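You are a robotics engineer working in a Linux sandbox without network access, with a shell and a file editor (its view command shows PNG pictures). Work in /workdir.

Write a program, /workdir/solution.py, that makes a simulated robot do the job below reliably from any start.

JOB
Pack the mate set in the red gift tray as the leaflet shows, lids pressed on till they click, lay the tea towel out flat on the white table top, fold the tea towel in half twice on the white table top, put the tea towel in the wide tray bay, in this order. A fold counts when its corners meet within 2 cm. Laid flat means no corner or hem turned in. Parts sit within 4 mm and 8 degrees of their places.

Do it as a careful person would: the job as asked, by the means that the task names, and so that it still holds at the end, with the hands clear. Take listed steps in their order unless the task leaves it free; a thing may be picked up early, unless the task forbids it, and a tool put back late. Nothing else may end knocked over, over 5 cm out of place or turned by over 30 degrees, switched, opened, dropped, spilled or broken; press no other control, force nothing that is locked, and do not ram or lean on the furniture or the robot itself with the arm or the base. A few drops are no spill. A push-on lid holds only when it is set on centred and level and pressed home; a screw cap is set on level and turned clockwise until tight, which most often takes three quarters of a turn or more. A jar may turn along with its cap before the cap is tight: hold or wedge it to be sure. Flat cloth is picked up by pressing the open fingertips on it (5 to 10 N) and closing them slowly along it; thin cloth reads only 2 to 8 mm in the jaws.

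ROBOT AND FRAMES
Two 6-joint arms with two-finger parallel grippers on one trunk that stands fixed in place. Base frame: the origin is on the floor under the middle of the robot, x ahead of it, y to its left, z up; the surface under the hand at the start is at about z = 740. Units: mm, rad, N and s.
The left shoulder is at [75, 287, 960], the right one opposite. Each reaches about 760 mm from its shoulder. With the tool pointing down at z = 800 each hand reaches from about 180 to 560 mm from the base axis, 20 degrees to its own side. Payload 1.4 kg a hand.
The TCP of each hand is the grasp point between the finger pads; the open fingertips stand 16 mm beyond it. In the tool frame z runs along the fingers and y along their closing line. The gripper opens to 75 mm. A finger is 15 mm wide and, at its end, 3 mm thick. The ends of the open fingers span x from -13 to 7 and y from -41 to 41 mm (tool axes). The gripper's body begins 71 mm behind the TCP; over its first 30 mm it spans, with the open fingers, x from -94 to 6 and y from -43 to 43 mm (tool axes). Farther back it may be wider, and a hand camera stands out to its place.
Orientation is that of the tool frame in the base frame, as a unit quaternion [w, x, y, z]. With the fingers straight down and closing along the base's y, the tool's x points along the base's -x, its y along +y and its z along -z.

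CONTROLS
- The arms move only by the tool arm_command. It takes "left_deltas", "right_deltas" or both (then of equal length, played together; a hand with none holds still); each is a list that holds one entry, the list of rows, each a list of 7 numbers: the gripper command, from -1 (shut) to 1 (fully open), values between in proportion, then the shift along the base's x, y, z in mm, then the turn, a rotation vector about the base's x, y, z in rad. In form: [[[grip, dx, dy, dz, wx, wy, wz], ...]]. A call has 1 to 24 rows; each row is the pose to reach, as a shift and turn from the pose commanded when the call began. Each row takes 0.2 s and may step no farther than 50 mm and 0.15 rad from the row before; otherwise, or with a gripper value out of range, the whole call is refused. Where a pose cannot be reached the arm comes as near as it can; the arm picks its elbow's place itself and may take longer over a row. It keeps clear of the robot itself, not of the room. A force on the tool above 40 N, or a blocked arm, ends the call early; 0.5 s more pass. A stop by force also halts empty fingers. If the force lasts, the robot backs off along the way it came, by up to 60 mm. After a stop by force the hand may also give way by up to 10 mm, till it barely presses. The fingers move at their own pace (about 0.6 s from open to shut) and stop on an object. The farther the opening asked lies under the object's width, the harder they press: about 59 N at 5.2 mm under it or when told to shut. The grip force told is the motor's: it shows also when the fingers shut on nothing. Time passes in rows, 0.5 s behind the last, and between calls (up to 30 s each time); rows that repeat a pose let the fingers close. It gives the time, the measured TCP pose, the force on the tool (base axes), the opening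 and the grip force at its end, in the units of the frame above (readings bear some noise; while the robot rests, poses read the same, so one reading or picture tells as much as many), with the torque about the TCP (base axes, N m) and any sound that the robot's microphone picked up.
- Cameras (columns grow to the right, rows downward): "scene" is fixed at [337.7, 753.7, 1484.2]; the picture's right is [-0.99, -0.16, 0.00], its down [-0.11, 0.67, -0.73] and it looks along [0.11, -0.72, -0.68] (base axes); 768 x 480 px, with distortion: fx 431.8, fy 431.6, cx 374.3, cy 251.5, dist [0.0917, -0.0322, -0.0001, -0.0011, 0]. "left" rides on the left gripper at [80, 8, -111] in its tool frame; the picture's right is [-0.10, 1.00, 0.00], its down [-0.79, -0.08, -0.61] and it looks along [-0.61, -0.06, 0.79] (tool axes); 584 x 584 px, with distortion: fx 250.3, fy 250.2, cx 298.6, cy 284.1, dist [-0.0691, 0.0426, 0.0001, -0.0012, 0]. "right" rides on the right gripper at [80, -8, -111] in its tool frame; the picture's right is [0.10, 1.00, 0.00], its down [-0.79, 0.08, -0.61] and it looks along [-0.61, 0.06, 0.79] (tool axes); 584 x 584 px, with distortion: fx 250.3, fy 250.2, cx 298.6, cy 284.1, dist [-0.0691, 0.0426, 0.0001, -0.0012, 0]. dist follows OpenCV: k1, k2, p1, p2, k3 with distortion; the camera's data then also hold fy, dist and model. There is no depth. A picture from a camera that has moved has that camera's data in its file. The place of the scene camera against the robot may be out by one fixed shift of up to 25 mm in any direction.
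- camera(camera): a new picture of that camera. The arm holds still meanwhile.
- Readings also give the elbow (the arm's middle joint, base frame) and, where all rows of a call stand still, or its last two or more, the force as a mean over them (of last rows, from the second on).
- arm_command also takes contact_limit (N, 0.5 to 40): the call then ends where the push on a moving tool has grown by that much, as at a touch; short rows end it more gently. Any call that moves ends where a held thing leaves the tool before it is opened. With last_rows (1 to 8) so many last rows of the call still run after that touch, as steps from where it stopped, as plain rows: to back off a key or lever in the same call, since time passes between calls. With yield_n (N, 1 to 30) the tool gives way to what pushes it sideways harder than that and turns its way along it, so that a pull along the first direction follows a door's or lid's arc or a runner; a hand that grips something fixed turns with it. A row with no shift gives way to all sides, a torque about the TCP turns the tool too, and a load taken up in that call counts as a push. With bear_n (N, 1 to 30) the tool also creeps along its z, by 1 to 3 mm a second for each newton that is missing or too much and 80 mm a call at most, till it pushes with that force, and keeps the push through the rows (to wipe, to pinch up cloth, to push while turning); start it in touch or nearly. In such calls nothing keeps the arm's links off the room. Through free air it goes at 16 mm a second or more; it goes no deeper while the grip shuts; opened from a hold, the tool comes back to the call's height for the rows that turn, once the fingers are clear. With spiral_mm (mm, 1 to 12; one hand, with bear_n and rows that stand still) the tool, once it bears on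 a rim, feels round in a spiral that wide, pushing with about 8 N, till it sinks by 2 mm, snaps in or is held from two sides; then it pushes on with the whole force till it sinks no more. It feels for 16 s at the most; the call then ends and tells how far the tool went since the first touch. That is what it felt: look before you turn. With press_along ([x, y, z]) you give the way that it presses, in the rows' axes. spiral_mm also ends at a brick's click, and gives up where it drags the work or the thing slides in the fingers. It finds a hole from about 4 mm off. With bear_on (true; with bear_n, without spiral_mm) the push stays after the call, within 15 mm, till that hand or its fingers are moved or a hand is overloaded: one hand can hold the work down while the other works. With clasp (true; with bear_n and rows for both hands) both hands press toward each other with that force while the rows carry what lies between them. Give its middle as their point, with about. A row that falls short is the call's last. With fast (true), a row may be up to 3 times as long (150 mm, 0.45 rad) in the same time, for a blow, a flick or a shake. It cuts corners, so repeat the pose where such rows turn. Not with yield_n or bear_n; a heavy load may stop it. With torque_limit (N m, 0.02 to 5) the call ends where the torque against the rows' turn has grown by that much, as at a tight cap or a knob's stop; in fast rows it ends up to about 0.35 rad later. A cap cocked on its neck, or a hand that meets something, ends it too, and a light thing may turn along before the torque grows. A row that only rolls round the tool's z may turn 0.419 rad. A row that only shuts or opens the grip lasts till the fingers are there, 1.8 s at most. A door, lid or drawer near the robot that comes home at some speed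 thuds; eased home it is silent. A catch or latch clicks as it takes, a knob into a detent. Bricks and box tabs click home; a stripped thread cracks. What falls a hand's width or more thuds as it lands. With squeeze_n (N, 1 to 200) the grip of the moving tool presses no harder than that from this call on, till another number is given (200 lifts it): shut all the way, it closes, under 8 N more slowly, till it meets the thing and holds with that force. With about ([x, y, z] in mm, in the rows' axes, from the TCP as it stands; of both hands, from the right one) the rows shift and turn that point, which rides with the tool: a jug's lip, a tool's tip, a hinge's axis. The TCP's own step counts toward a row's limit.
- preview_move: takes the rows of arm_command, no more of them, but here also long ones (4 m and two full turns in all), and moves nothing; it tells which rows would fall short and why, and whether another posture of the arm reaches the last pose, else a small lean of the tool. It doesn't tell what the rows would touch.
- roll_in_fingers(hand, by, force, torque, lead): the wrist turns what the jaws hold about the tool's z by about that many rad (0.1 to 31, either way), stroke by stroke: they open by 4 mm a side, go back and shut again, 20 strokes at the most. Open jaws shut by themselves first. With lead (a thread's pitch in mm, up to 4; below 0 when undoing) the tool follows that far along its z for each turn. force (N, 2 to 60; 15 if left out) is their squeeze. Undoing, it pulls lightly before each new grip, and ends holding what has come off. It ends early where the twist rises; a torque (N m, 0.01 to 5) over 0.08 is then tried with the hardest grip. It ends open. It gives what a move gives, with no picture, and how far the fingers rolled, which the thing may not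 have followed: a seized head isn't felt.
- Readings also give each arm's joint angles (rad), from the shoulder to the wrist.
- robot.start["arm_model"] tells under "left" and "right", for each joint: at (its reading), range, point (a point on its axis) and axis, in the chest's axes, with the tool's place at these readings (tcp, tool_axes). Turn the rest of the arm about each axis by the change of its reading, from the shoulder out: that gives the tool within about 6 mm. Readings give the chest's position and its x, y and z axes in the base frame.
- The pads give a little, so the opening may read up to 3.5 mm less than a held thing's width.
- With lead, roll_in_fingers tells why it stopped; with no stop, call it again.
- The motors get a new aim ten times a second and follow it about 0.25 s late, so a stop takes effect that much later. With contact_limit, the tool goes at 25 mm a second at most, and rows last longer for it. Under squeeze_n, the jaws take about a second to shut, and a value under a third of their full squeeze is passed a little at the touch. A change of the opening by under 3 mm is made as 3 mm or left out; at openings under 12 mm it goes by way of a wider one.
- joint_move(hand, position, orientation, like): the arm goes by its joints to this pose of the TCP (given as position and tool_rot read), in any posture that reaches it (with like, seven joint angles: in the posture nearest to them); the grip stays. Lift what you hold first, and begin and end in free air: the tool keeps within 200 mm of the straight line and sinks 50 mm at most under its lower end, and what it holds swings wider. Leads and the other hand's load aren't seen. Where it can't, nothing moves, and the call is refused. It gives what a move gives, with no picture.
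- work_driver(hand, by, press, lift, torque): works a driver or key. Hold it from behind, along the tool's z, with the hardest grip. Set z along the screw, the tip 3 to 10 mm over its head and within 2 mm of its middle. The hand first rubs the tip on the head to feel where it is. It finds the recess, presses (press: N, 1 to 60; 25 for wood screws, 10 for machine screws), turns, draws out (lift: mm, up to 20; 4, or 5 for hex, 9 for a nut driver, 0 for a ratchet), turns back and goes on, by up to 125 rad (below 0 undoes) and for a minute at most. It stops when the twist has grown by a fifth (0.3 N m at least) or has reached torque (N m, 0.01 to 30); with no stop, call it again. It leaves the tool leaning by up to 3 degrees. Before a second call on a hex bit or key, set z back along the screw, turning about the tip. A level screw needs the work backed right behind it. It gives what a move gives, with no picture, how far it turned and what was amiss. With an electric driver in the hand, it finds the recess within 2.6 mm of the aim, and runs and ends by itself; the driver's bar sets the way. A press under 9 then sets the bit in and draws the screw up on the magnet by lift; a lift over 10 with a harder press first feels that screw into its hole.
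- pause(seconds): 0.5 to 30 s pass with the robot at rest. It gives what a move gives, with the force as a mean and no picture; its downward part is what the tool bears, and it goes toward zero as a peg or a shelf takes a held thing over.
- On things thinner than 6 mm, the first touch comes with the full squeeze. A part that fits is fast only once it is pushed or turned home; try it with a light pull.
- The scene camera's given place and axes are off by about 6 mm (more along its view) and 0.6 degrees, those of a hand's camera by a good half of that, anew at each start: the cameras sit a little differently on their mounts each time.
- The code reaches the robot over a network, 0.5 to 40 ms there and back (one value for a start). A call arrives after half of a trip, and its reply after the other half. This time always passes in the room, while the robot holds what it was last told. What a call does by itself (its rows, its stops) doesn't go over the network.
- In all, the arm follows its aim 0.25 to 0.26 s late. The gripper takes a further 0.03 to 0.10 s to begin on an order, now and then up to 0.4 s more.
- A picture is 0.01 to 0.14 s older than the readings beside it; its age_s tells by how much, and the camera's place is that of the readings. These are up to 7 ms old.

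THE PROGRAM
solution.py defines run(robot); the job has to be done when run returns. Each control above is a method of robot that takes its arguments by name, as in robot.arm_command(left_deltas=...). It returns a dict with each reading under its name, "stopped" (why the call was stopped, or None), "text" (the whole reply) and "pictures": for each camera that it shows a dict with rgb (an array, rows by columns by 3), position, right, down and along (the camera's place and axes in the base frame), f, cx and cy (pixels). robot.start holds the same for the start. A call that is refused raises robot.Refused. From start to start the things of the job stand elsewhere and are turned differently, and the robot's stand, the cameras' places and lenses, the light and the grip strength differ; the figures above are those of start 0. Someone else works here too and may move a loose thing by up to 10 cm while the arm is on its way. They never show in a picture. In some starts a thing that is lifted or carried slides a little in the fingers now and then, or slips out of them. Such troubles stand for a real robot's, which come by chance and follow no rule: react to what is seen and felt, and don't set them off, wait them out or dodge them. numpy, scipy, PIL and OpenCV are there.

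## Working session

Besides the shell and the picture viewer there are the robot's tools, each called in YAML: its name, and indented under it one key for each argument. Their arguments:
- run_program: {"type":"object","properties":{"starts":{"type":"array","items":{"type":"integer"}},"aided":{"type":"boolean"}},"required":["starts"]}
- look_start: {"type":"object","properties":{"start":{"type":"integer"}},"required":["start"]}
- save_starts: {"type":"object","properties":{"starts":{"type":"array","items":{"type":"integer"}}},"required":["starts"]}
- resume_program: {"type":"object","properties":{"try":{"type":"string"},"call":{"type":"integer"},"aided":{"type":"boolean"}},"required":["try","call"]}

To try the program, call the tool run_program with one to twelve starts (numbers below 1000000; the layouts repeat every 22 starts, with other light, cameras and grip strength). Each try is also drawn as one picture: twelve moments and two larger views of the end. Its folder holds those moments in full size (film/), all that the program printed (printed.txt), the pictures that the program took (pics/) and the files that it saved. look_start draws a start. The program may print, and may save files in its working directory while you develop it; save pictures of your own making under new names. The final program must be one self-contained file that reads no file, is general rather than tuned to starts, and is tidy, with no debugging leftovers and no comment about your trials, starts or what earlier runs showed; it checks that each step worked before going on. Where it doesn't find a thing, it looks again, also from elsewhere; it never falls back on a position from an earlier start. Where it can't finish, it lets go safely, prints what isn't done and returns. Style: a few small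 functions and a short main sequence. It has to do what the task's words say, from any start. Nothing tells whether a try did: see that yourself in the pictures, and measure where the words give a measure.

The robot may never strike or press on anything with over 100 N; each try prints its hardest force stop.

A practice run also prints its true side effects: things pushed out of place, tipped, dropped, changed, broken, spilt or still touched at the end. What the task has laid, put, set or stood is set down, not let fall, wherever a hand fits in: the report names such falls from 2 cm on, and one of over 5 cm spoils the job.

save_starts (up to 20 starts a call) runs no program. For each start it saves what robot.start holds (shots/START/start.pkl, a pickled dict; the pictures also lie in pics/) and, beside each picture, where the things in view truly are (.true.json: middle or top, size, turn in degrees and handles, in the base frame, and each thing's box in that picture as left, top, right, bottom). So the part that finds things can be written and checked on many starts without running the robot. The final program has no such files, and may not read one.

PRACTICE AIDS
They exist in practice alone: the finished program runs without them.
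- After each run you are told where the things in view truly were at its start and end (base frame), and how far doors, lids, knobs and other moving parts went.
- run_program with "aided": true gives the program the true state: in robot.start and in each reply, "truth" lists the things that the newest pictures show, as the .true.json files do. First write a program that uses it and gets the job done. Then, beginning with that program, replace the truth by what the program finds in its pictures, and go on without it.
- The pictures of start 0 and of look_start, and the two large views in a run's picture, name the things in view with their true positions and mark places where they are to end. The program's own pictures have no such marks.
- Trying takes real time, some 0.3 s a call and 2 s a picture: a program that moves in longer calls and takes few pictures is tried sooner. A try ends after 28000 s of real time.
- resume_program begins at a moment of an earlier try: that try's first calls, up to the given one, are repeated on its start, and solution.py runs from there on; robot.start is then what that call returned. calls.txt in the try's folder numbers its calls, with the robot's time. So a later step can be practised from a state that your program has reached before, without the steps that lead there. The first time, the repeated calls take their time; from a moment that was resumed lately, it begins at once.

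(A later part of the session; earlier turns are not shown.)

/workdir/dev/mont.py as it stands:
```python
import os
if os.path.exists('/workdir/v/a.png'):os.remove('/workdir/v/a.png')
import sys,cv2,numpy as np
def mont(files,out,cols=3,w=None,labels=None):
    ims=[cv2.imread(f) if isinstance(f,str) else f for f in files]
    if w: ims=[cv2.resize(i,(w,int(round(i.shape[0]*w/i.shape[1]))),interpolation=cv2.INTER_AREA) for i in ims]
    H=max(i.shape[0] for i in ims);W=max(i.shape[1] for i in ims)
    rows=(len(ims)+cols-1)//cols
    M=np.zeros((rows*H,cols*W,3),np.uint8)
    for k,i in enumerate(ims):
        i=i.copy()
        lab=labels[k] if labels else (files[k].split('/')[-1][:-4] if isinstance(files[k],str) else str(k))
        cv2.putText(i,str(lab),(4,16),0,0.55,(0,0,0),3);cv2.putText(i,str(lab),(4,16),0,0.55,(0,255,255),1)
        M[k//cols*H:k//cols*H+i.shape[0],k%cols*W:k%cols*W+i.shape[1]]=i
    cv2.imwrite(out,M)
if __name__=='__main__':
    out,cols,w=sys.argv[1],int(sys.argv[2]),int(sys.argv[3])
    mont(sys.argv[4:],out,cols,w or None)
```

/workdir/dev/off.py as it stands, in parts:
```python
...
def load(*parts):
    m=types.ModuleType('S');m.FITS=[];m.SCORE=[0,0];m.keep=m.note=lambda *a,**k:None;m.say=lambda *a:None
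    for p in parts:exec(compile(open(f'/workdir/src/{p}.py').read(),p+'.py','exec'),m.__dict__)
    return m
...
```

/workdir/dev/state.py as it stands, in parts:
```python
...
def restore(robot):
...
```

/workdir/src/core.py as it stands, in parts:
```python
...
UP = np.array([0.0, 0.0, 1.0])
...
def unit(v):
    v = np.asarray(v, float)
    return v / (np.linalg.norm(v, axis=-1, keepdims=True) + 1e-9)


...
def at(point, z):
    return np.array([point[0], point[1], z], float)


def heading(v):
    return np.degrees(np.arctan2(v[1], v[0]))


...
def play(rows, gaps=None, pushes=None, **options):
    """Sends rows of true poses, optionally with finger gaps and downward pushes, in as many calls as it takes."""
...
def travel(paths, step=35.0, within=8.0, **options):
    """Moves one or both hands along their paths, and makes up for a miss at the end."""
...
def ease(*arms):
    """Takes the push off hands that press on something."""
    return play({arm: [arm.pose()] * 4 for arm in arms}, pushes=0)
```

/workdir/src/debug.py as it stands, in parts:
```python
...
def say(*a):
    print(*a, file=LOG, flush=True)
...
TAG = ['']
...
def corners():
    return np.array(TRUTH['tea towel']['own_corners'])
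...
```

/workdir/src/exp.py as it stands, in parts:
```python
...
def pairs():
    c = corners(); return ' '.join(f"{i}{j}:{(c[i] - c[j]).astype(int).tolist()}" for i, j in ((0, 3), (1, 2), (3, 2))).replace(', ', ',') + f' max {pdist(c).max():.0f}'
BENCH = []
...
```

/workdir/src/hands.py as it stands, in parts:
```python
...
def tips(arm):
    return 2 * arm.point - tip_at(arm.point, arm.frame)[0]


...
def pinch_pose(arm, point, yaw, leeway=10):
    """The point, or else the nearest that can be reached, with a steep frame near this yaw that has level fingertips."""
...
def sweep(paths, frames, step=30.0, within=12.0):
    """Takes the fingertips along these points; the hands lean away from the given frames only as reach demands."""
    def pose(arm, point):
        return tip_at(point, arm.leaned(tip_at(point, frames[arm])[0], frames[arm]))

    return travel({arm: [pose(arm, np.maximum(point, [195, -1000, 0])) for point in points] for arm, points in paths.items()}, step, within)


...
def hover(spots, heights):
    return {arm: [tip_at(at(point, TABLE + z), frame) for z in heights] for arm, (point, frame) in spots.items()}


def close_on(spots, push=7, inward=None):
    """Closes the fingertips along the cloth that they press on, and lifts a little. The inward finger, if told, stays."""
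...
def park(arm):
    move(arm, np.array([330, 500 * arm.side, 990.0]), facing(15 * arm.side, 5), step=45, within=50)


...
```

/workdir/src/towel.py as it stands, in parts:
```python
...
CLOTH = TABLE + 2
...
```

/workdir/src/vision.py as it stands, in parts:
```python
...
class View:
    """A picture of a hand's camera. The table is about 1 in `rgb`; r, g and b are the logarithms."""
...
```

```bash
cd /workdir; grep -n "camera" runs/039_start1/calls.txt | sed -n 1,70p | tr '\n' ';' | cut -c1-3000; echo; python3 - <<'E'
import pickle
P=pickle.load(open('runs/039_start1/log.pkl','rb'))
for p in P[::-1]:
    t=[t for t in (p['truth'] or []) if t['name']=='tea towel']
    if t: print(t[0]); break
E
```

```text
2:2 1.6 s camera;4:4 5.5 s camera;6:6 8.4 s camera;8:8 11.8 s camera;11:11 19.1 s camera;13:13 21.0 s camera;15:15 23.7 s camera;17:17 25.8 s camera;20:20 31.2 s camera;22:22 32.6 s camera;24:24 34.9 s camera;26:26 36.3 s camera;29:29 43.4 s camera;31:31 44.5 s camera;33:33 45.7 s camera;41:41 69.2 s camera;43:43 70.6 s camera;45:45 71.8 s camera;61:61 99.2 s camera;63:63 100.7 s camera;65:65 101.8 s camera;78:78 129.4 s camera;81:81 132.9 s camera;89:89 145.7 s camera;91:91 147.4 s camera;93:93 149.9 s camera;95:95 151.5 s camera;98:98 157.7 s camera;100:100 159.2 s camera;102:102 160.4 s camera;109:109 178.1 s camera;119:119 200.1 s camera;121:121 201.7 s camera;123:123 203.6 s camera;124:124 203.8 s camera;126:126 206.7 s camera;127:127 206.8 s camera;131:131 211.3 s camera;132:132 211.3 s camera;141:141 223.0 s camera;143:143 224.5 s camera;146:146 230.5 s camera;152:152 242.5 s camera;155:155 248.7 s camera;156:156 248.7 s camera;158:158 251.9 s camera;162:162 257.1 s camera;170:170 268.0 s camera;173:173 274.7 s camera;178:178 286.7 s camera;182:182 291.1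 s camera;190:190 303.9 s camera;198:198 317.0 s camera;200:200 318.6 s camera;204:204 330.1 s camera;206:206 334.7 s camera;210:210 339.2 s camera;218:218 352.2 s camera;

{'name': 'tea towel', 'centre': [268.0, -277.0, 760.0], 'corners': [[173.0, -189.0, 761.0], [221.0, -351.0, 751.0], [388.0, -329.0, 754.0], [321.0, -177.0, 746.0]], 'top_z': 805.0, 'own_corners': [[258.0, -233.0, 747.0], [169.0, -249.0, 746.0], [392.0, -289.0, 746.0], [363.0, -351.0, 746.0]], 'lies_open': 0.19}
```

```bash
cd /workdir/dev; cat show.py | head -30; python3 h3.py 3 1.5 039_start1:35-41; sed -n 196,252p ../runs/039_start1/log.txt | cut -c1-170; sed -n 120,148p ../runs/039_start1/calls.txt | tr '\n' ';'
```

```text
import sys,pickle,cv2,glob
from mont import mont
def pics(run):
    L=pickle.load(open(glob.glob(f'/workdir/runs/{run}')[0]+'/log.pkl','rb'))
    for e in L:e['pic']['rgb']=cv2.imdecode(e['pic']['rgb'],1)
    return L
if __name__=='__main__':
    cols,w=int(sys.argv[1]),int(sys.argv[2]);ims=[];labs=[]
    for a in sys.argv[3:]:
        run,_,sel=a.partition(':');L=pics(run)
        if sel in('scene','left','right'):I=[i for i,e in enumerate(L) if e['cam']==sel]
        elif sel.startswith('@'):I=[i for i,e in enumerate(L) if e['tag'].startswith(sel[1:])]
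        elif '-' in sel[1:] and ',' not in sel:a,b=sel.split('-');I=range(int(a),min(int(b)+1,len(L)))
        elif sel:I=[int(s)%len(L) for s in sel.split(',')]
        else:I=range(len(L))
        for i in I:
            im=L[i]['pic']['rgb'][...,::-1]
            if L[i]['cam']!='scene':im=im[:400]
            ims.append(im);labs.append(f"{run.split('start')[-1]}:{i} {L[i]['cam'][0]} {L[i]['tag']}")
    mont(ims,'/workdir/v/a.png',cols,w,labs)
  t195.1 r688 r n2 [404.5  20.8 976.7] e [-2.2  5.6 -2.8] [0.7 0.1 0.4] F [3.7 5.  1.8] op 2.2  
  t195.1 r688 l n2 [400.  431.8 976. ] e [-0.4 -5.8 -0.1] [-0.7  0.3 -0.2] F [-3.2 -3.5 -2.2] op 2.0  
stretch 409 397
  t200.1 r705 r n22 [ 226.    17.1 1107.9] e [ 3.1 -1.8  1.2] [-0.4  0.1 -0.4] F [1.  1.  1.1] op 2.2  
  t200.1 r705 l n22 [ 223.3  410.  1108.9] e [-0.   1.5 -3.5] [-0.3  0.2  0.3] F [ 0.6 -1.8 -0.1] op 2.0  
PIC 31 scene hang [[246, 453, 846], [268, -11, 820], [228, 13, 1061], [244, 430, 1075]] 0.18 1121.0
  t201.7 r714 r n5 [449.4  20.9 906.8] e [-1.   1.   4.6] [ 1.2 -0.3  0.1] F [-6.  -3.1 -2.3] op 2.2 {'fast': True} 
  t201.7 r714 l n5 [445.  414.1 906. ] e [0.6 0.6 3.4] [ 0.6 -0.8  0.3] F [-4.9 -0.7 -2.2] op 2.0 {'fast': True} 
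PIC 32 scene fold1 top [[342, 464, 741], [308, -4, 741], [444, 10, 866], [459, 430, 875]] 0.48 919.0
  t203.6 r724 r n7 [375.4  22.5 871.3] e [ 0.3  0.2 -3.2] [-0.1  0.1 -0.1] F [4.6 4.1 0.3] op 2.2  
  t203.6 r724 l n7 [374.7 414.1 871.6] e [ 0.9  1.8 -2.1] [ 0.3  0.3 -0.1] F [ 3.3 -0.5 -0.8] op 2.0  
PIC 33 right T fold1 aim [[345, 464, 741], [302, -2, 741], [365, 4, 826], [387, 428, 833]] 0.43 874.0
seen [294.    4.2 742. ] 85 true [301.1  -0.8 742. ]
PIC 34 left T fold1 aim [[345, 464, 741], [302, -2, 741], [365, 4, 826], [387, 428, 833]] 0.43 874.0
seen [332.1 470.1 742. ] -95 true [344.1 465.2 742. ]
  t206.7 r740 r n11 [309.7  41.2 768. ] e [0.6 0.8 3. ] [0.2 0.1 0.1] F [0.1 1.5 1.1] op 2.2  
  t206.7 r740 l n11 [340.2 430.9 768. ] e [-0.2  0.5  1. ] [-0.1  0.1  0.2] F [ 0.7 -1.1  1.7] op 2.0  
PIC 35 right T fold1 laid [[345, 464, 741], [300, -3, 741], [300, 14, 744], [355, 449, 743]] 0.48 781.0
PIC 36 left T fold1 laid [[345, 464, 741], [300, -3, 741], [300, 14, 744], [355, 449, 743]] 0.48 781.0
RESULT laid 391 367.0 03:[-10,15,-2] 12:[0,-17,-3] 32:[55,435,-1] max 469
  t208.2 r748 r n4 [310.3  42.  758. ] e [ 0.5 -0.   6. ] [ 0.  -0.1 -0. ] F [ 0.3 -0.5  6. ] op 2.2  
  t208.2 r748 l n4 [340.1 431.5 758. ] e [-0.5 -0.6 -0.1] [-0.1 -0.   0.1] F [ 0.8 -0.3  3.5] op 2.0  
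  t209.9 r757 r n6 [308.2  14.  764. ] e [ 1.   4.1 -3.4] [ 0.5 -0.1 -0.1] F [2.  3.8 1. ] op 56.5  
  t209.9 r757 l n6 [342.2 459.4 757.9] e [ -3.5 -10.2  -0.2] [-1.9  0.9 -0. ] F [-2.3 -3.5  3.7] op 56.1  
  t211.2 r763 r n4 [309.2  18.2 760.5] e [-1.7 -0.4  1. ] [-0.2  0.5 -0.1] F [-0.2  0.1 -0.8] op 56.3  
  t211.2 r763 l n4 [338.7 449.2 757.7] e [-0.2  0.1  1.1] [-0.1  0.1 -0.2] F [-0.5 -0.4  0.6] op 56.3  
PIC 37 right T fold1 smooth [[343, 484, 741], [298, 7, 741], [291, 1, 743], [339, 478, 741]] 0.48 767.0
PIC 38 left T fold1 smooth [[343, 484, 741], [298, 7, 741], [291, 1, 743], [339, 478, 741]] 0.48 767.0
RESULT smooth 03:[4,6,0] 12:[7,6,-2] 32:[48,477,-2] max 486
  t212.5 r769 r n3 [307.5  17.6 794. ] e [-2.2 -2.6 -3.1] [-0.8  0.9  0. ] F [ 0.5  0.7 -1.8] op 56.3  
  t212.5 r769 l n3 [338.5 449.3 794. ] e [-0.6  0.3 -1.1] [ 0.2  0.3 -0. ] F [ 0.1 -0.1 -0.5] op 56.5  
  t213.8 r771 r n4 [309.4  30.  786. ] e [ 0.7 -1.1  1.2] [-0.1 -0.4 -0.4] F [0.6 0.9 0.5] op 24.4  
  t213.8 r771 l n4 [341.  443.4 786. ] e [1.  1.1 1.9] [ 0.3 -0.6 -0.1] F [-1.3  0.   0.7] op 24.4  
  t215.2 r776 r n4 [310.1  28.9 758. ] e [-0.7 -0.6  1.6] [-0.2  0.  -0.1] F [ 0.1 -0.6  4.3] op 24.4  
  t215.2 r776 l n4 [342.1 444.5 758. ] e [-0.9 -1.9 -1.5] [-0.7  0.1 -0.1] F [-1.7 -0.7  4. ] op 24.4  
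  t217.0 r785 r n6 [308.5   7.9 759.6] e [ 1.9 10.9 -0.7] [ 2.2 -0.7  0.2] F [-0.4  1.9  2.2] op 66.7  
  t217.0 r785 l n6 [343.6 465.4 756.5] e [ -3.8 -16.1   2.3] [-3.5  1.3  0.3] F [-1.4 -5.2  5.3] op 66.0  
  t218.3 r791 r n4 [310.3  18.9 758.8] e [-0.8  1.9  2.2] [0.5 0.4 0.1] F [-1.  -0.5  0. ] op 66.4  
  t218.3 r791 l n4 [339.9 449.3 758.8] e [ 0.8 -0.3  1.8] [-0.3  0.   0.1] F [-1.  -1.3 -0.7] op 66.2  
  t219.7 r796 r n4 [309.6  20.8 761. ] e [0.1 0.  0.1] [ 0.  0. -0.] F [-0.5 -0.7 -0.3] op 66.4  
  t219.7 r796 l n4 [340.7 449.  760.6] e [-0.2 -0.2  0.1] [-0.1  0.   0.1] F [-0.6 -0.8  0.1] op 66.2  
  t221.8 r800 r n8 [309.7  20.8 891.1] e [-0.5 -3.1 -1.5] [-0.6  0.3  0.1] F [-0.8 -1.4 -1.5] op 66.4  
  t221.8 r800 l n8 [340.5 448.8 890.7] e [-1.2 -0.  -2.1] [-0.2  0.7 -0. ] F [-0.6 -1.2 -1.2] op 66.2  
  t223.0 r801 r n3 [372.1  35.3 892. ] e [-1.1  1.2  1.1] [ 0.4 -0.1  0.3] F [-4.7 -3.5 -1.8] op 75.0  
PIC 39 right T fold1 done [[345, 503, 741], [298, 27, 741], [289, 25, 743], [339, 497, 746]] 0.48 765.0
RESULT fold1 done 03:[6,6,-5] 12:[9,2,-2] 32:[50,472,3] max 481 765.0
seen None None true [288.1  26.2 742. ]
  t224.5 r805 l n3 [403.6 431.5 892. ] e [-0.7  0.3  0.1] [ 0.2 -0.5  0.2] F [-2.9 -0.9 -1.1] op 75.0  
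PIC 40 left T fold1 done [[345, 503, 741], [298, 27, 741], [289, 25, 743], [339, 497, 746]] 0.48 765.0
RESULT fold1 done 03:[6,6,-5] 12:[9,2,-2] 32:[50,472,3] max 481 765.0
seen None None true [338.1 498.2 742. ]
  t227.9 r811 r n14 [ 330. -500.  990.] e [-1.1  4.1  2.2] [0.3 0.3 0.1] F [-3.2  3.1 -1.9] op 75.0  
  t230.5 r813 l n10 [372.1  35.3 892. ] e [ 1.3 -1.3  0.5] [-0.3  0.4 -0.3] F [-3.2  1.9  0. ] op 75.0  
PIC 41 left T fold2 aim [[345, 503, 741], [298, 27, 741], [289, 25, 743], [339, 497, 746]] 0.48 765.0
RESULT fold2 aim 03:[6,6,-5] 12:[9,2,-2] 32:[50,472,3] max 481 765.0
seen None None true [288.1  26.2 742. ]
  t233.4 r818 l n11 [355.1 447.8 870. ] e [1.2 3.5 2. ] [ 0.7 -0.2  0.1] F [-1.7 -1.5 -0.8] op 75.0  
120 201.7 s arm_command;121 201.7 s camera;122 203.6 s arm_command;123 203.6 s camera;124 203.8 s camera;125 206.7 s arm_command;126 206.7 s camera;127 206.8 s camera;128 208.2 s arm_command;129 209.9 s arm_command;130 211.2 s arm_command;131 211.3 s camera;132 211.3 s camera;133 212.5 s arm_command;134 213.8 s arm_command;135 215.2 s arm_command;136 217.0 s arm_command;137 218.3 s arm_command;138 219.7 s arm_command;139 221.8 s arm_command;140 223.0 s arm_command;141 223.0 s camera;142 224.5 s arm_command;143 224.5 s camera;144 227.9 s arm_command;145 230.5 s arm_command;146 230.5 s camera;147 233.4 s arm_command;148 234.9 s arm_command;
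```

View /workdir/v/a.png

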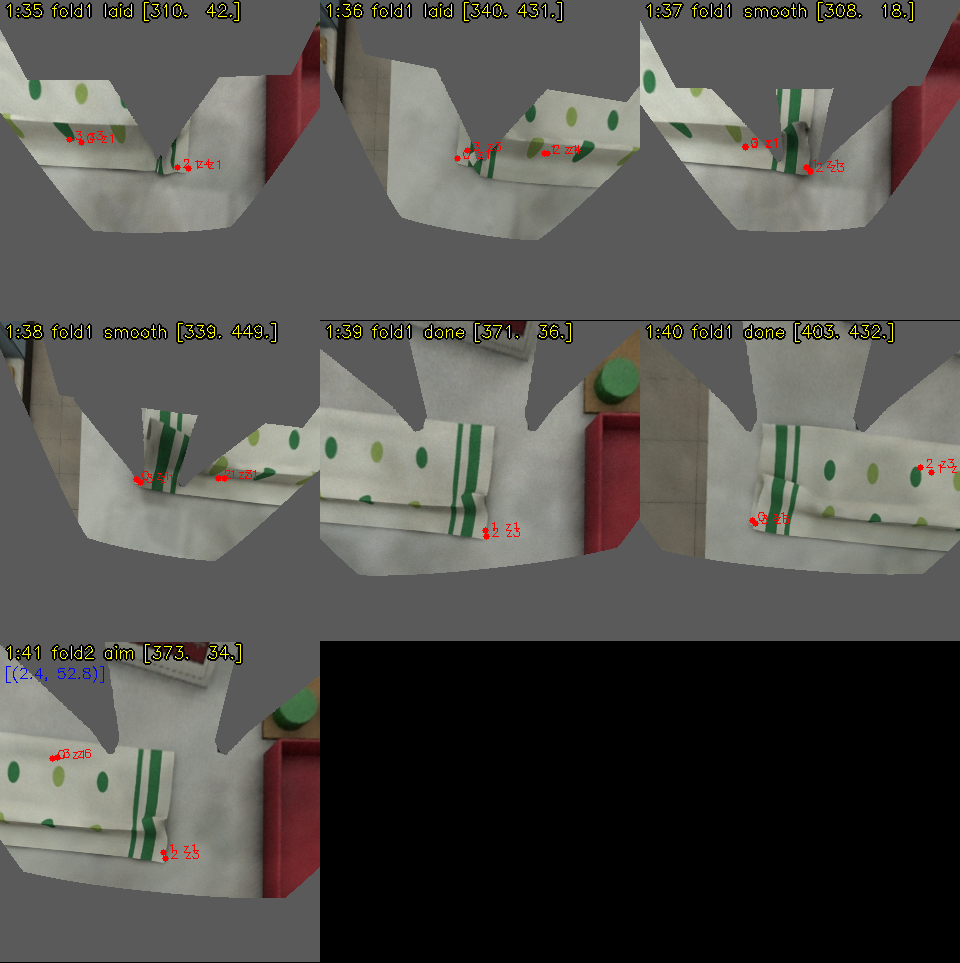

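```bash
cd /workdir; cat src/fold_v2.py; for r in $(ls runs | cut -c1-3 | sort -u); do d=$(ls -d runs/${r}_* | head -1); echo -n "$r n=$(ls -d runs/${r}_* | wc -l) "; grep -o "def [a-z_]*fold[a-z_]*\|def [a-z_]*crease[a-z_]*" $d/solution.py 2>/dev/null | tr '\n' ' '; echo; done | tail -30
```

```text
# ---------------------------------------------------------------- folding the towel

def along_hem(first, second):
    """The pose of a corner, turned so that its long edge points at the other corner."""
    swing = heading(second[0] - first[0]) - heading(first[1][:, 0])
    return first[0], about(2, np.radians(swing)) @ first[1]


def crease_poses(arms, span, tilt, middle, yaw):
    """Poses of the hands at both ends of a crease. They lean apart, and about the crease as far as reach demands."""
    poses = {}
    for arm in arms:
        point, frame = middle + arm.side * span / 2 * toward(yaw), facing(yaw, -arm.side * tilt)
        options = [tip_at(point, turn(toward(yaw) * np.radians(lean)) @ frame) for lean in sorted(range(-75, 76, 3), key=abs)]
        fits = (pose for pose in options if arm.reaches(*pose, 0.03) and off_base(pose) > 0)
        poses[arm] = next(fits, None) or tip_at(point, arm.leaned(options[0][0], frame))
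    return poses


def carry(arms, span, tilt, way, step):
    """Takes a crease along a way of (middle, yaw)."""
    poses = [crease_poses(arms, span, tilt, *stop) for stop in way]
    return travel({arm: [pose[arm] for pose in poses] for arm in arms}, step, 12)


def fold_way(start, start_yaw, end, yaw, size, drag):
    """The way up into the hang, and the way down onto the table with the crease leading. A size below 0 leads away."""
    back, size = toward(yaw - 90) * np.sign(size), abs(size)
    down = [(at(end, TABLE + height) + distance * back, yaw) for distance, height in taut_way(size, drag)]
    top, middle = TABLE + size + 25, at([400, end[1]], 0)
    up = [(at(start + (middle - start) * share, TABLE + size * rise), start_yaw + (yaw - start_yaw) * share)
          for share, rise in ((0, 0.25), (0.15, 0.6), (0.5, 1.0))]
    return up + [(at(middle, top), yaw), (at(down[0][0], top), yaw), down[0]], down[1:]


def aim(bench, arm, corner, spot, yaw, look, height=CLOTH):
    """A spot of the towel, after a close look at the dots round it."""
    point = placed(corner, look)
    TAG[0] = 'T fold aim'  #D
    return by_dots(look_down(bench, arm, point, pinch_pose(arm, point, yaw)[1]), corner, spot, height) or corner


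def crease(bench, spots, tilt, end, yaw, size, drag):
    """Lifts the pinched towel and draws it down doubled."""
    arms, ends = list(spots), {arm: tips(arm) for arm in spots}
    line = ends[bench.left] - ends[bench.right]
    up, down = fold_way(sum(ends.values()) / 2, heading(line), end, yaw, size, drag)
    carry(arms, length(line) - 2, tilt, up + up[-1:] * 2, 20)
    scene('fold hang')  #D
    carry(arms, length(line) - 2, tilt, down, 15)
    scene('fold laid')  #D
    fingers({arm: 46 for arm in arms})
    lead = toward(yaw + 90) * np.sign(size)
    travel({arm: [(arm.point + 14 * lead + 15 * UP, arm.frame), (arm.point + 14 * lead + 60 * UP, arm.frame)] for arm in arms}, 15, 30)
    travel({arm: [(arm.point + 70 * arm.side * toward(yaw) + 60 * UP, arm.frame)] for arm in arms}, 30, 30)


def first_fold(bench, four):
    """Lifts the towel by the middles of its short edges and draws it down doubled, aslant."""
    left, right = bench.left, bench.right
    middle = TOWEL[1] / 2 + 2
    park(left)
    spots = {}
    for arm, two, inset in ((right, four[:2], 95), (left, four[1::-1], 45)):
        corner = aim(bench, arm, along_hem(*two), [15, middle, 0], 90, [inset, middle, 0])
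        spots[arm] = pinch_pose(arm, placed(corner, [15, middle, 0]), 90 + wrap(heading(corner[1][:, 0]) - 90, 180))
    say('MID', [s[0] for s in spots.values()])  #D
    if pinch(spots, 44):
        TAG[0] = 'T pinched'; View(left); View(right)  #D
        crease(bench, spots, 0, np.array([378, max(175, bench.right_edge + 210), 0]) + 86 * toward(20), 110, -172, 35)
    else:
        release([left, right])
008 n=4 
009 n=2 
010 n=2 
011 n=4 
012 n=4 
013 n=6 
014 n=6 
015 n=1 
016 n=1 
017 n=8 def first_fold 
018 n=12 def first_fold 
019 n=1 def first_fold 
020 n=12 def first_fold 
021 n=1 def first_fold 
022 n=1 def crease_poses def fold_way 
023 n=1 def crease_poses def fold_way 
024 n=12 def crease_poses def fold_way def crease def first_fold 
025 n=1 def crease_poses def fold_way def crease def first_fold 
026 n=1 def crease_poses def fold_way def crease def first_fold 
027 n=1 def crease_poses def fold_way def crease def first_fold 
028 n=1 def crease_poses def fold_way def crease def first_fold 
029 n=1 def crease_poses def fold_way def crease def first_fold 
030 n=1 def crease_poses def fold_way def crease def first_fold 
031 n=12 def crease_poses def fold_way def crease def first_fold def second_fold 
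034 n=12 def crease_poses def fold_way def crease def first_fold def second_fold 
035 n=12 def crease_poses def fold_way def crease def first_fold def second_fold 
036 n=12 def crease_poses def fold_way def crease def first_fold def second_fold 
037 n=12 def first_fold def second_fold 
038 n=12 def first_fold def second_fold 
039 n=12 def first_fold def second_fold 
```

```bash
cd /workdir; sed -n 1,150p src/fold_v3.py | grep -v "^$" | sed -n 1,135p; for r in 025 026 027 028 029 030 031 034 035 036; do for d in runs/${r}_*; do grep -H "RESULT" $d/log.txt | sed 's/runs\///; s/\/log.txt:RESULT//' | cut -c1-130 | head -3; done; done | head -50
```

```text
# ---------------------------------------------------------------- folding the towel
HALF = TOWEL / 2
def along_hem(first, second):
    """The pose of a corner, turned so that its long edge points at the other corner."""
    swing = heading(second[0] - first[0]) - heading(first[1][:, 0])
    return first[0], about(2, np.radians(swing)) @ first[1]
def crease_poses(tilts, span, middle, yaw):
    """Poses of the hands at both ends of a crease. They lean along it by their tilts, and about it as reach demands."""
    poses = {}
    for arm, tilt in tilts.items():
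        point, frame = middle + arm.side * span / 2 * toward(yaw), facing(yaw, tilt)
        options = [tip_at(point, turn(toward(yaw) * np.radians(lean)) @ frame) for lean in sorted(range(-75, 76, 3), key=abs)]
        fits = (pose for pose in options if arm.reaches(*pose, 0.03) and off_base(pose) > 0)
        poses[arm] = next(fits, None) or tip_at(point, arm.leaned(options[0][0], frame))
    return poses
def carry(tilts, span, way, step):
    """Takes a crease along a way of (middle, yaw)."""
    poses = [crease_poses(tilts, span, *stop) for stop in way]
    return travel({arm: [pose[arm] for pose in poses] for arm in tilts}, step, 12)
def fold_way(start, start_yaw, end, yaw, size, drag):
    """The way up into the hang, and the way down onto the table with the crease leading. A size below 0 leads away."""
    back, size = toward(yaw - 90) * np.sign(size), abs(size)
    down = [(at(end, TABLE + height) + distance * back, yaw) for distance, height in taut_way(size, drag)]
    top, middle = TABLE + size + 25, at([400, end[1]], 0)
    up = [(at(start + (middle - start) * share, TABLE + size * rise), start_yaw + (yaw - start_yaw) * share)
          for share, rise in ((0, 0.25), (0.15, 0.6), (0.5, 1.0))]
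    return up + [(at(middle, top), yaw), (at(down[0][0], top), yaw), down[0]], down[1:]
def crease(bench, tilts, end, yaw, size, drag):
    """Lifts the pinched towel and draws it down doubled."""
    ends = {arm: tips(arm) for arm in tilts}
    across = ends[bench.left] - ends[bench.right]
    up, down = fold_way(sum(ends.values()) / 2, heading(across), end, yaw, size, drag)
    carry(tilts, length(across) - 2, up + up[-1:] * 2, 20)
    scene('fold hang')  #D
    carry(tilts, length(across) - 2, down, 15)
    scene('fold laid')  #D
    fingers({arm: 46 for arm in tilts})
    lead = 14 * toward(yaw + 90) * np.sign(size)
    travel({arm: [(arm.point + lead + z * UP, arm.frame) for z in (15, 60)] for arm in tilts}, 15, 30)
    travel({arm: [(arm.point + 70 * arm.side * toward(yaw) + 60 * UP, arm.frame)] for arm in tilts}, 30, 30)
def aim(bench, arm, corner, spot, yaw, height=CLOTH):
    """A corner's pose after a close look at the dots round a spot of the towel."""
    point = placed(corner, spot)
    TAG[0] = 'T fold aim'  #D
    return by_dots(look_down(bench, arm, point, pinch_pose(arm, point, yaw)[1]), corner, spot, height) or corner
def top_corner(bench, yaw, hand):
    """The open corner of the folded towel whose long edge heads this way. `hand` tells to which side the short edge goes."""
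    TAG[0] = 'T fold overview'  #D
    corners, _ = overview(bench, stacked=True)
    say('RESULT', rel(), TRUTH['tea towel']['top_z'])  #D
    park(bench.left)
    for pose in corners:
        if pose[1][:, 0] @ toward(yaw) > 0.85 and pose[1][2, 2] * hand > 0:
            return pose
    raise Trouble("the folded towel shows no open corner")
def first_fold(bench, four):
    """Lifts the towel by the middles of its short edges and draws it down doubled, aslant. Returns its near right corner."""
    left, right = bench.left, bench.right
    park(left)
    spots = {}
    for arm, two, inset in ((right, four[:2], 95), (left, four[1::-1], 45)):
        corner = aim(bench, arm, along_hem(*two), [inset, HALF[1], 0], 90)
        spots[arm] = pinch_pose(arm, placed(corner, [15, HALF[1] + 2, 0]), 90 + wrap(heading(corner[1][:, 0]) - 90, 180))
    say('MID', [s[0] for s in spots.values()], corners().mean(0) + bench.d)  #D
    if not pinch(spots, 44):
        raise Trouble("the towel's middle could not be pinched")
    crease(bench, {left: 0, right: 0}, at([385, max(150, bench.tray_edge + 275)], 0) + 86 * toward(20), 110, -HALF[1], 35)
    return top_corner(bench, 110, -1)
def second_fold(bench, corner):
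    """Lifts the strip by both ends of its middle line, turns it and draws it down doubled. Returns its top corner."""
    left, right, span = bench.left, bench.right, 134
    spot = [HALF[0], HALF[1] / 2, 0]
    corner = aim(bench, right, corner, spot, 20, CLOTH + 4)
    middle, yaw = placed(corner, spot), heading(corner[1][:, 1])
    lean = np.clip(24 + 0.3 * (middle[0] - 375), 16, 34)
    tilts = {left: lean - 42, right: lean}
    poses = crease_poses(tilts, span, middle + 45 * UP, yaw)
    travel({left: [(poses[left][0] + [0, 140, z], poses[left][1]) for z in (60, 0)],
            right: [(poses[right][0] + [20, -20, 50], poses[right][1]), poses[right]]}, 40, 20)
    before = corners()  #D
    held = pinch({arm: (middle + arm.side * span / 2 * toward(yaw), facing(yaw, tilt)) for arm, tilt in tilts.items()}, *V['pinch2'], above=45)
    TAG[0] = 'T pinched'; View(right); View(left); say('MID2', middle, yaw, right.opening, left.opening, (corners() - before)[:, :2].tolist())  #D
    if not held:
        raise Trouble("the strip's middle could not be pinched")
    crease(bench, tilts, np.array([310, 110, 0]), 85, HALF[0], 25)
    return top_corner(bench, 175, -1)
def scoop(bench, corner):
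    """Slides one finger under the crease of the folded towel and grips it. Tells whether that worked."""
    arm, lean = bench.right, np.radians(30)
    corner = aim(bench, arm, corner, [HALF[0] - 70, HALF[1] / 2, 0], 85, CLOTH + 8)
    inward = -corner[1][:, 0]
    frame = turn(np.cross(inward, UP) * lean) @ facing(heading(inward) + 90)
    low = tip_at(placed(corner, [HALF[0] - 20, HALF[1] / 2, 0]), frame)[0] + (22 * np.sin(lean) + 1) * UP
    def rows(way):
        return {arm: [(low + ahead * inward + z * UP, frame) for ahead, z in way]}
    arm.gap = 44
    travel(rows([(-20, 70), (-25, 12)]), 30, 4)
    play(rows([(-25, 3), (-22, 0), (-15, 0), (-5, 0), (5, 0), (12, 0), (12, 0)]), pushes=[0, 1, 1, 1, 1, 1, 1])
    TAG[0] = 'T scooped'; View(arm)  #D
    gaps = np.r_[np.linspace(40, 12, 6), [0] * 5]
    play(rows([(12 - shut * np.cos(lean) / 4, -shut * np.sin(lean) * 0.4) for shut in 44 - np.maximum(gaps, 12)]), {arm: gaps})
    fingers({arm: 0})
    say('MID3', arm.opening, arm.grip); View(arm); say('RESULT pinched', rel())  #D
    return has_cloth(arm)
def lay_in_bay(bench):
    """Lifts the folded towel by its crease and draws it down into the bay."""
    arm, bay = bench.right, placed(bench.tray, BAY)
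    start, upright = tips(arm), {arm: facing(90)}
    sweep({arm: [start + [25, 0, 60]]}, {arm: arm.frame}, 20)
    sweep({arm: [start + [120, 0, 200], start + [130, -20, 275]]}, upright, 20)
    way = [[bay[0] + 112 - distance, bay[1], TABLE + 8 + height] for distance, height in taut_way(215, 20)]
    sweep({arm: [[380, bay[1] + 60, 1030], at(way[0], 1030), way[0], way[0]]}, upright, 20)
    scene('bay hang'); say('RESULT bayhang', rel())  #D
    sweep({arm: way[1:4]}, upright, 15)
    sweep({arm: way[4:]}, {arm: about(1, np.radians(20)) @ upright[arm]}, 15)
    fingers({arm: 36})
    release([arm], 36)
    TAG[0] = 'T bay'; look_down(bench, arm, bay, facing(0), 230); say('RESULT bay', rel(), TRUTH['tea towel']['top_z'], corners().mean(0) + bench.d - bay)  #D
036_start11 [[-73, 202, 0], [143, -215, 0], [23, -222, 0], [-93, 235, 0]] 764.0
036_start2 [[-86, 216, -1], [109, -216, -1], [73, -220, -1], [-97, 220, 4]] 761.0
036_start2 [[-27, 18, 0], [47, 38, 0], [13, -43, 0], [-32, -13, 0]] 774.0
036_start2 pinched [[-27, 18, 0], [46, 38, 0], [13, -44, 0], [-32, -14, 0]]
036_start4 [[-73, 223, 0], [96, -202, -2], [63, -233, 0], [-86, 212, 2]] 766.0
036_start4 [[4, 21, 0], [20, 24, 0], [3, -32, 1], [-28, -14, 0]] 781.0
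036_start4 pinched [[6, 20, 0], [19, 25, 0], [1, -31, 1], [-25, -14, 0]]
036_start7 [[-76, 220, 0], [108, -218, 0], [36, -222, 0], [-67, 220, 2]] 771.0
036_start7 [[-6, 25, -1], [52, 54, -1], [-3, -70, 0], [-44, -10, 1]] 774.0
036_start7 pinched [[-6, 26, -1], [52, 54, -1], [-3, -70, 0], [-43, -10, 1]]
```

```bash
cd /workdir/dev; python3 state.py 039_start1; cd ..; cat > src/x22.py <<'E'
def strip_frame(b):
    c = corners() + b.d; u = unit(at(c[0] - c[1], 0)); v = np.cross(u, UP)
    return at((c[0] + c[1]) / 2, CLOTH), u, v
def test(b, du, vv, gap, push, lift=70):
    L = b.left
    m, u, v = strip_frame(b); p = m + du * u + vv * v
    spot = pinch_pose(L, p, heading(v), 0); before = corners()
    L.gap = gap
    travel(hover({L: spot}, [70, 25]), 40, 4)
    play(hover({L: spot}, [16, 8, 4, 3, 3, 3, 3, 3]), pushes=[0, 0, 0, 2, push / 2, push, push, push])
    close_on({L: spot}, push)
    TAG[0] = f'T {du} {vv} {gap} {push}'; View(L)
    say('RESULT pinch', du, vv, gap, push, L.opening, ((corners() - before) @ u).round())
    p = tips(L)
    sweep({L: [p + lift * UP]}, {L: spot[1]}, 25); View(L)
    say('RESULT lift', L.opening, ((corners() - before) @ u).round())
    sweep({L: [p]}, {L: spot[1]}, 25)
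    play(hover({L: spot}, [6, 3, 3, 3]), pushes=[0, 2, 4, 4])
    play(hover({L: spot}, [3] * 6), {L: np.linspace(13, 70, 6)}, 4); ease(L)
    sweep({L: [p + 90 * UP]}, {L: spot[1]}, 35, 30); View(L)
    say('RESULT after', pairs(), ((corners() - before) @ u).round())
def main(robot):
    b = restore(robot); BENCH.append(b)
    park(b.right); View(b.left)
    test(b, 0, 100, 70, 22)
    test(b, 115, 100, 44, 22)
    test(b, -87, 140, 50, 8)
E
python3 build.py core vision tray towel hands fold debug state exp x22; cat build.py
```

```text
import sys
parts=sys.argv[1:]
src=''.join(open(f'src/{p}.py').read() for p in parts)
compile(src,'solution.py','exec')
open('solution.py','w').write(src)
```

resume_program:
  try: "039_start1"
  call: 143
  aided: true

```text
start 1: the program ran to its end; ended at 295 s after 45 calls; force stops 0; side effects: none; picture: runs/040_start1/film.png
truly, at the start (base frame, mm): green yerba tin middle [655.0, -244.0, 787.0], turned -5.0 degrees; pink sugar tin middle [600.0, -325.0, 789.0], turned -90.0 degrees; orange coffee tin middle [634.0, -424.0, 789.0], turned -105.0 degrees; wooden mate cup middle [594.0, -520.0, 785.0], turned 111.0 degrees; steel drinking straw middle [517.0, -459.0, 770.0], turned -90.0 degrees; green tin lid middle [518.0, -165.0, 754.0], turned -90.0 degrees; pink tin lid middle [518.0, -245.0, 754.0], turned -90.0 degrees; orange tin lid middle [518.0, -325.0, 754.0], turned -90.0 degrees; tea towel middle [335.0, 210.0, 766.0], its own corners [[324.0, 186.0, 741.0], [463.0, 234.0, 741.0], [404.0, 150.0, 759.0], [213.0, 160.0, 741.0]], 16% lying open; white table top top [520.0, -40.0, 740.0], turned -90.0 degrees; wide tray bay top [310.0, -251.0, 745.0], turned -90.0 degrees; red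 gift tray middle [310.0, -340.0, 757.0], turned -90.0 degrees; mate set board middle [560.0, -340.0, 758.0], turned -90.0 degrees
truly, at the end (base frame, mm): green yerba tin middle [655.0, -244.0, 787.0], turned -5.0 degrees; pink sugar tin middle [600.0, -325.0, 789.0], turned -90.0 degrees; orange coffee tin middle [634.0, -424.0, 789.0], turned -105.0 degrees; wooden mate cup middle [594.0, -520.0, 785.0], turned 111.0 degrees; steel drinking straw middle [517.0, -459.0, 770.0], turned -90.0 degrees; green tin lid middle [518.0, -165.0, 754.0], turned -90.0 degrees; pink tin lid middle [518.0, -245.0, 754.0], turned -90.0 degrees; orange tin lid middle [518.0, -325.0, 754.0], turned -90.0 degrees; tea towel middle [426.0, 277.0, 747.0], its own corners [[404.0, 499.0, 741.0], [409.0, 64.0, 741.0], [391.0, 53.0, 741.0], [399.0, 493.0, 746.0]], 41% lying open; white table top top [520.0, -40.0, 740.0], turned -90.0 degrees; wide tray bay top [310.0, -251.0, 745.0], turned -90.0 degrees; mate set leaflet middle [704.0, 138.0, 873.0], turned -105.0 degrees; red gift tray middle [310.0, -340.0, 757.0], turned -90.0 degrees; mate set board middle [560.0, -340.0, 758.0], turned -90.0 degrees; yellow t-shirt middle [783.0, 430.0, 772.0], its own corners (two of the hem, then the upper outer ends) [[704.0, 425.0, 741.0], [776.0, 433.0, 741.0], [832.0, 331.0, 741.0], [728.0, 506.0, 741.0]], the middle of its top edge [867.0, 407.0, 745.0], 21% lying open
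```

```bash
cd /workdir/dev; grep -v "^    >>" ../runs/040_start1/log.txt | cut -c1-150 | head -60; python3 show.py 3 400 040_start1:1-9
```

```text
  t227.9 r638 r n14 [ 330. -500.  990.] e [ 0.6  0.1 -1.3] [-0.7  0.4 -0. ] F [-2.5  3.4 -0.9] op 75.0  
PIC 0 left 
  t230.1 r640 l n8 [420.1 256.4 781. ] e [ 4.8 -2.   0. ] [-0.3  0.4 -0.3] F [-0.1 -0.5  0.9] op 70.0  
  t231.0 r641 l n2 [420.1 256.4 781. ] e [-4.   2.8 -4.6] [0.5 1.  0.2] F [ 2.8 -0.6 -0.8] op 70.0  
  t232.0 r642 l n2 [420.1 256.4 781. ] e [ 1.6 -1.2  1.1] [-0.1 -0.5  0.1] F [-0.7  0.2 -0.4] op 70.0  
  t234.1 r647 l n8 [420.1 256.4 759. ] e [-5.3  1.9 -7.4] [0.8 0.4 0.4] F [ 0.8 -2.  18.2] op 69.7  
floor [-4.4]
  t235.9 r653 l n20 [420.1 256.4 751.6] e [-5.9  2.2  3.5] [1.2 0.8 0.2] F [0.4 0.1 1.1] op 55.9  stopped in row 3 (left hand): the held thing left th
  t239.9 r669 l n17 [420.1 256.4 751.6] e [-6.2  3.4 -1.1] [0.7 1.  0.1] F [-0.5 -0.5 26. ] op 8.6  
  t241.4 r674 l n5 [420.1 256.4 763.6] e [-1.7  0.4 -3.2] [ 0.2  0.1 -0.2] F [-0.1  0.2 -0.9] op 7.3  
held [(7.3, 43.4)]
PIC 1 left T 0 100 70 22 [[354, 484, 741], [311, 44, 741], [301, 43, 742], [348, 479, 746]] 0.45 773.0
RESULT pinch 0 100 70 22 7.3 [-18.  18.  19. -17.]
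  t242.8 r682 l n4 [418.4 256.7 830.3] e [-0.1  0.4 -4.7] [-0.1 -0.2  0.1] F [-0.3  0.4 -0.6] op 3.3  
PIC 2 left T 0 100 70 22 [[361, 465, 741], [320, 61, 741], [311, 61, 743], [355, 459, 746]] 0.4 835.0
RESULT lift 3.3 [-36.  36.  38. -36.]
  t244.2 r690 l n4 [418.4 256.7 760.3] e [ 2.  -1.5  4.9] [-0.1 -0.7 -0. ] F [0.5 1.2 2.6] op 3.3  
  t245.5 r696 l n4 [420.1 256.4 759. ] e [-1.6  1.7 -0.5] [0.3 0.2 0.2] F [-0.8 -0.8  6. ] op 3.3  
  t247.2 r704 l n6 [420.1 256.4 759. ] e [-3.7 -2.  -3.8] [-0.1  1.1 -0.1] F [-1.9  1.   4.4] op 70.0  
  t248.6 r709 l n4 [416.4 254.3 755.2] e [0.1 0.1 1.4] [-0.1  0.   0. ] F [ 1.4 -0.3  0. ] op 70.0  
  t249.9 r713 l n4 [418.4 256.7 850.3] e [-2.6  0.5 -2.2] [ 0.4  1.  -0. ] F [ 0.5  0.2 -1.3] op 70.0  
PIC 3 left T 0 100 70 22 [[361, 477, 741], [317, 58, 741], [308, 57, 742], [354, 473, 746]] 0.42 775.0
RESULT after 03:[7,4,-5] 12:[9,1,-1] 32:[46,416,4] max 423 [-24.  33.  34. -22.]
  t251.9 r717 l n7 [449.6 372.6 781. ] e [ 3.1 -1.2  0.9] [-0.2 -0.9  0.3] F [-0.5 -0.6  0.8] op 44.0  
  t254.0 r722 l n8 [449.6 372.6 759. ] e [-2.9 -0.8 -8.2] [-0.7  0.6  0.1] F [ 0.8 -0.2 22.3] op 44.0  
floor [-5.2]
  t258.2 r736 l n15 [449.6 372.6 750.8] e [-2.1 -0.1 -0.2] [-0.1  0.6  0.1] F [-0.7  0.4 21.3] op 2.0  
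  t259.7 r742 l n5 [449.6 372.6 762.8] e [-2.3  0.7 -2.2] [ 0.5  0.6 -0.2] F [ 0.6  0.6 -1.6] op 2.0  
held [(2.0, 42.1)]
PIC 4 left T 115 100 44 22 [[364, 478, 741], [317, 58, 741], [308, 57, 742], [362, 474, 746]] 0.42 776.0
RESULT pinch 115 100 44 22 2.0 [1. 0. 0. 2.]
  t261.1 r748 l n4 [447.9 373.6 830.7] e [-2.3  0.6 -3. ] [-0.   1.  -0.3] F [-3.5 -0.2 -1.4] op 2.0  
PIC 5 left T 115 100 44 22 [[400, 478, 741], [317, 58, 741], [308, 57, 742], [402, 472, 743]] 0.41 829.0
RESULT lift 2.0 [5. 0. 0. 4.]
  t262.5 r756 l n4 [447.9 373.6 760.7] e [ 0.7 -0.3  4.8] [-0.2 -0.8 -0. ] F [2.1 0.8 2.4] op 2.0  
  t263.8 r762 l n4 [449.6 372.6 759. ] e [-4.2 -0.6 -4.1] [0.1 1.  0.2] F [-1.   1.6  6.5] op 2.0  
  t271.1 r786 l n6 [449.6 372.6 759. ] e [ 0.7 -0.8 -2.5] [-0.8  0.2  0.3] F [-2.5 -0.4  1.1] op 69.5  
  t272.5 r791 l n4 [450.3 371.8 756.5] e [2.3 0.4 3. ] [ 0.1 -0.3 -0. ] F [-2.2 -0.4  0.2] op 69.5  
  t273.8 r794 l n4 [447.9 373.6 850.7] e [-1.8 -1.5 -6.1] [-0.4  0.5  0.1] F [ 0.3  0.  -1. ] op 69.5  
PIC 6 left T 115 100 44 22 [[404, 499, 741], [317, 58, 741], [308, 57, 742], [400, 493, 746]] 0.44 773.0
RESULT after 03:[4,6,-5] 12:[9,1,-1] 32:[92,436,4] max 452 [26.  0.  0. 25.]
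  t276.2 r799 l n9 [480.1 167.2 781. ] e [1.8 1.  4.4] [ 0.4 -0.6  0.1] F [0.6 0.  1.8] op 49.5  
  t277.1 r800 l n2 [480.1 167.2 781. ] e [-0.7  0.  -1.8] [ 0.1  0.2 -0. ] F [-0.3  0.1  1. ] op 49.5  
  t279.2 r806 l n8 [480.1 167.2 759. ] e [-1.4  1.9 -6.7] [0.2 0.4 0.2] F [ 1.  -0.5  7.8] op 49.5  
floor [-3.7]
  t285.0 r825 l n16 [480.1 167.2 752.3] e [-3.6 -5.7  0.2] [-2.   0.6  0. ] F [-1.4  0.6  8.6] op 1.3  
  t286.6 r829 l n5 [480.1 167.2 764.3] e [-1.9 -2.1 -2.1] [-1.2  0.9  0.3] F [-3.  -0.1 -1.7] op 1.3  
held [(1.3, 53.4)]
PIC 7 left T -87 140 50 8 [[404, 499, 741], [329, 57, 741], [319, 55, 743], [400, 493, 746]] 0.43 773.0
RESULT pinch -87 140 50 8 1.3 [0. 1. 0. 0.]
  t287.9 r835 l n4 [478.9 165.  832.4] e [-1.7  0.  -1.4] [-0.5  0.7  0.5] F [-2.6  0.  -1.6] op 1.3  
PIC 8 left T -87 140 50 8 [[404, 499, 741], [375, 52, 741], [365, 46, 742], [399, 493, 746]] 0.41 828.0
RESULT lift 1.3 [ 0.  5.  0. -0.]
  t289.3 r841 l n4 [478.9 165.  762.4] e [0.8 0.3 1.5] [ 0.1 -0.2 -0. ] F [-0.5  0.3  0.6] op 1.3  
  t290.7 r846 l n4 [480.1 167.2 759. ] e [-2.2  0.  -2. ] [-0.   0.3 -0.1] F [-0.8  0.   6.1] op 1.3  
  t292.4 r853 l n6 [480.1 167.2 759. ] e [-2.2 -0.2 -3.3] [0.1 0.6 0.4] F [ 2.8 -1.7  4.2] op 69.7  
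  t293.7 r859 l n4 [477.9 167.1 755.7] e [-0.1 -0.3  1.6] [-0.2  0.   0. ] F [ 0.8 -0.8  0.9] op 70.0  
  t295.1 r863 l n4 [478.9 165.  852.4] e [ 0.   0.7 -3.5] [ 0.1  0.1 -0. ] F [-2.   1.1 -1.7] op 70.0  
PIC 9 left T -87 140 50 8 [[404, 499, 741], [409, 64, 741], [391, 53, 741], [399, 493, 746]] 0.41 780.0
RESULT after 03:[5,6,-5] 12:[18,11,0] 32:[8,440,5] max 446 [ 0. 24. 12. -0.]
```

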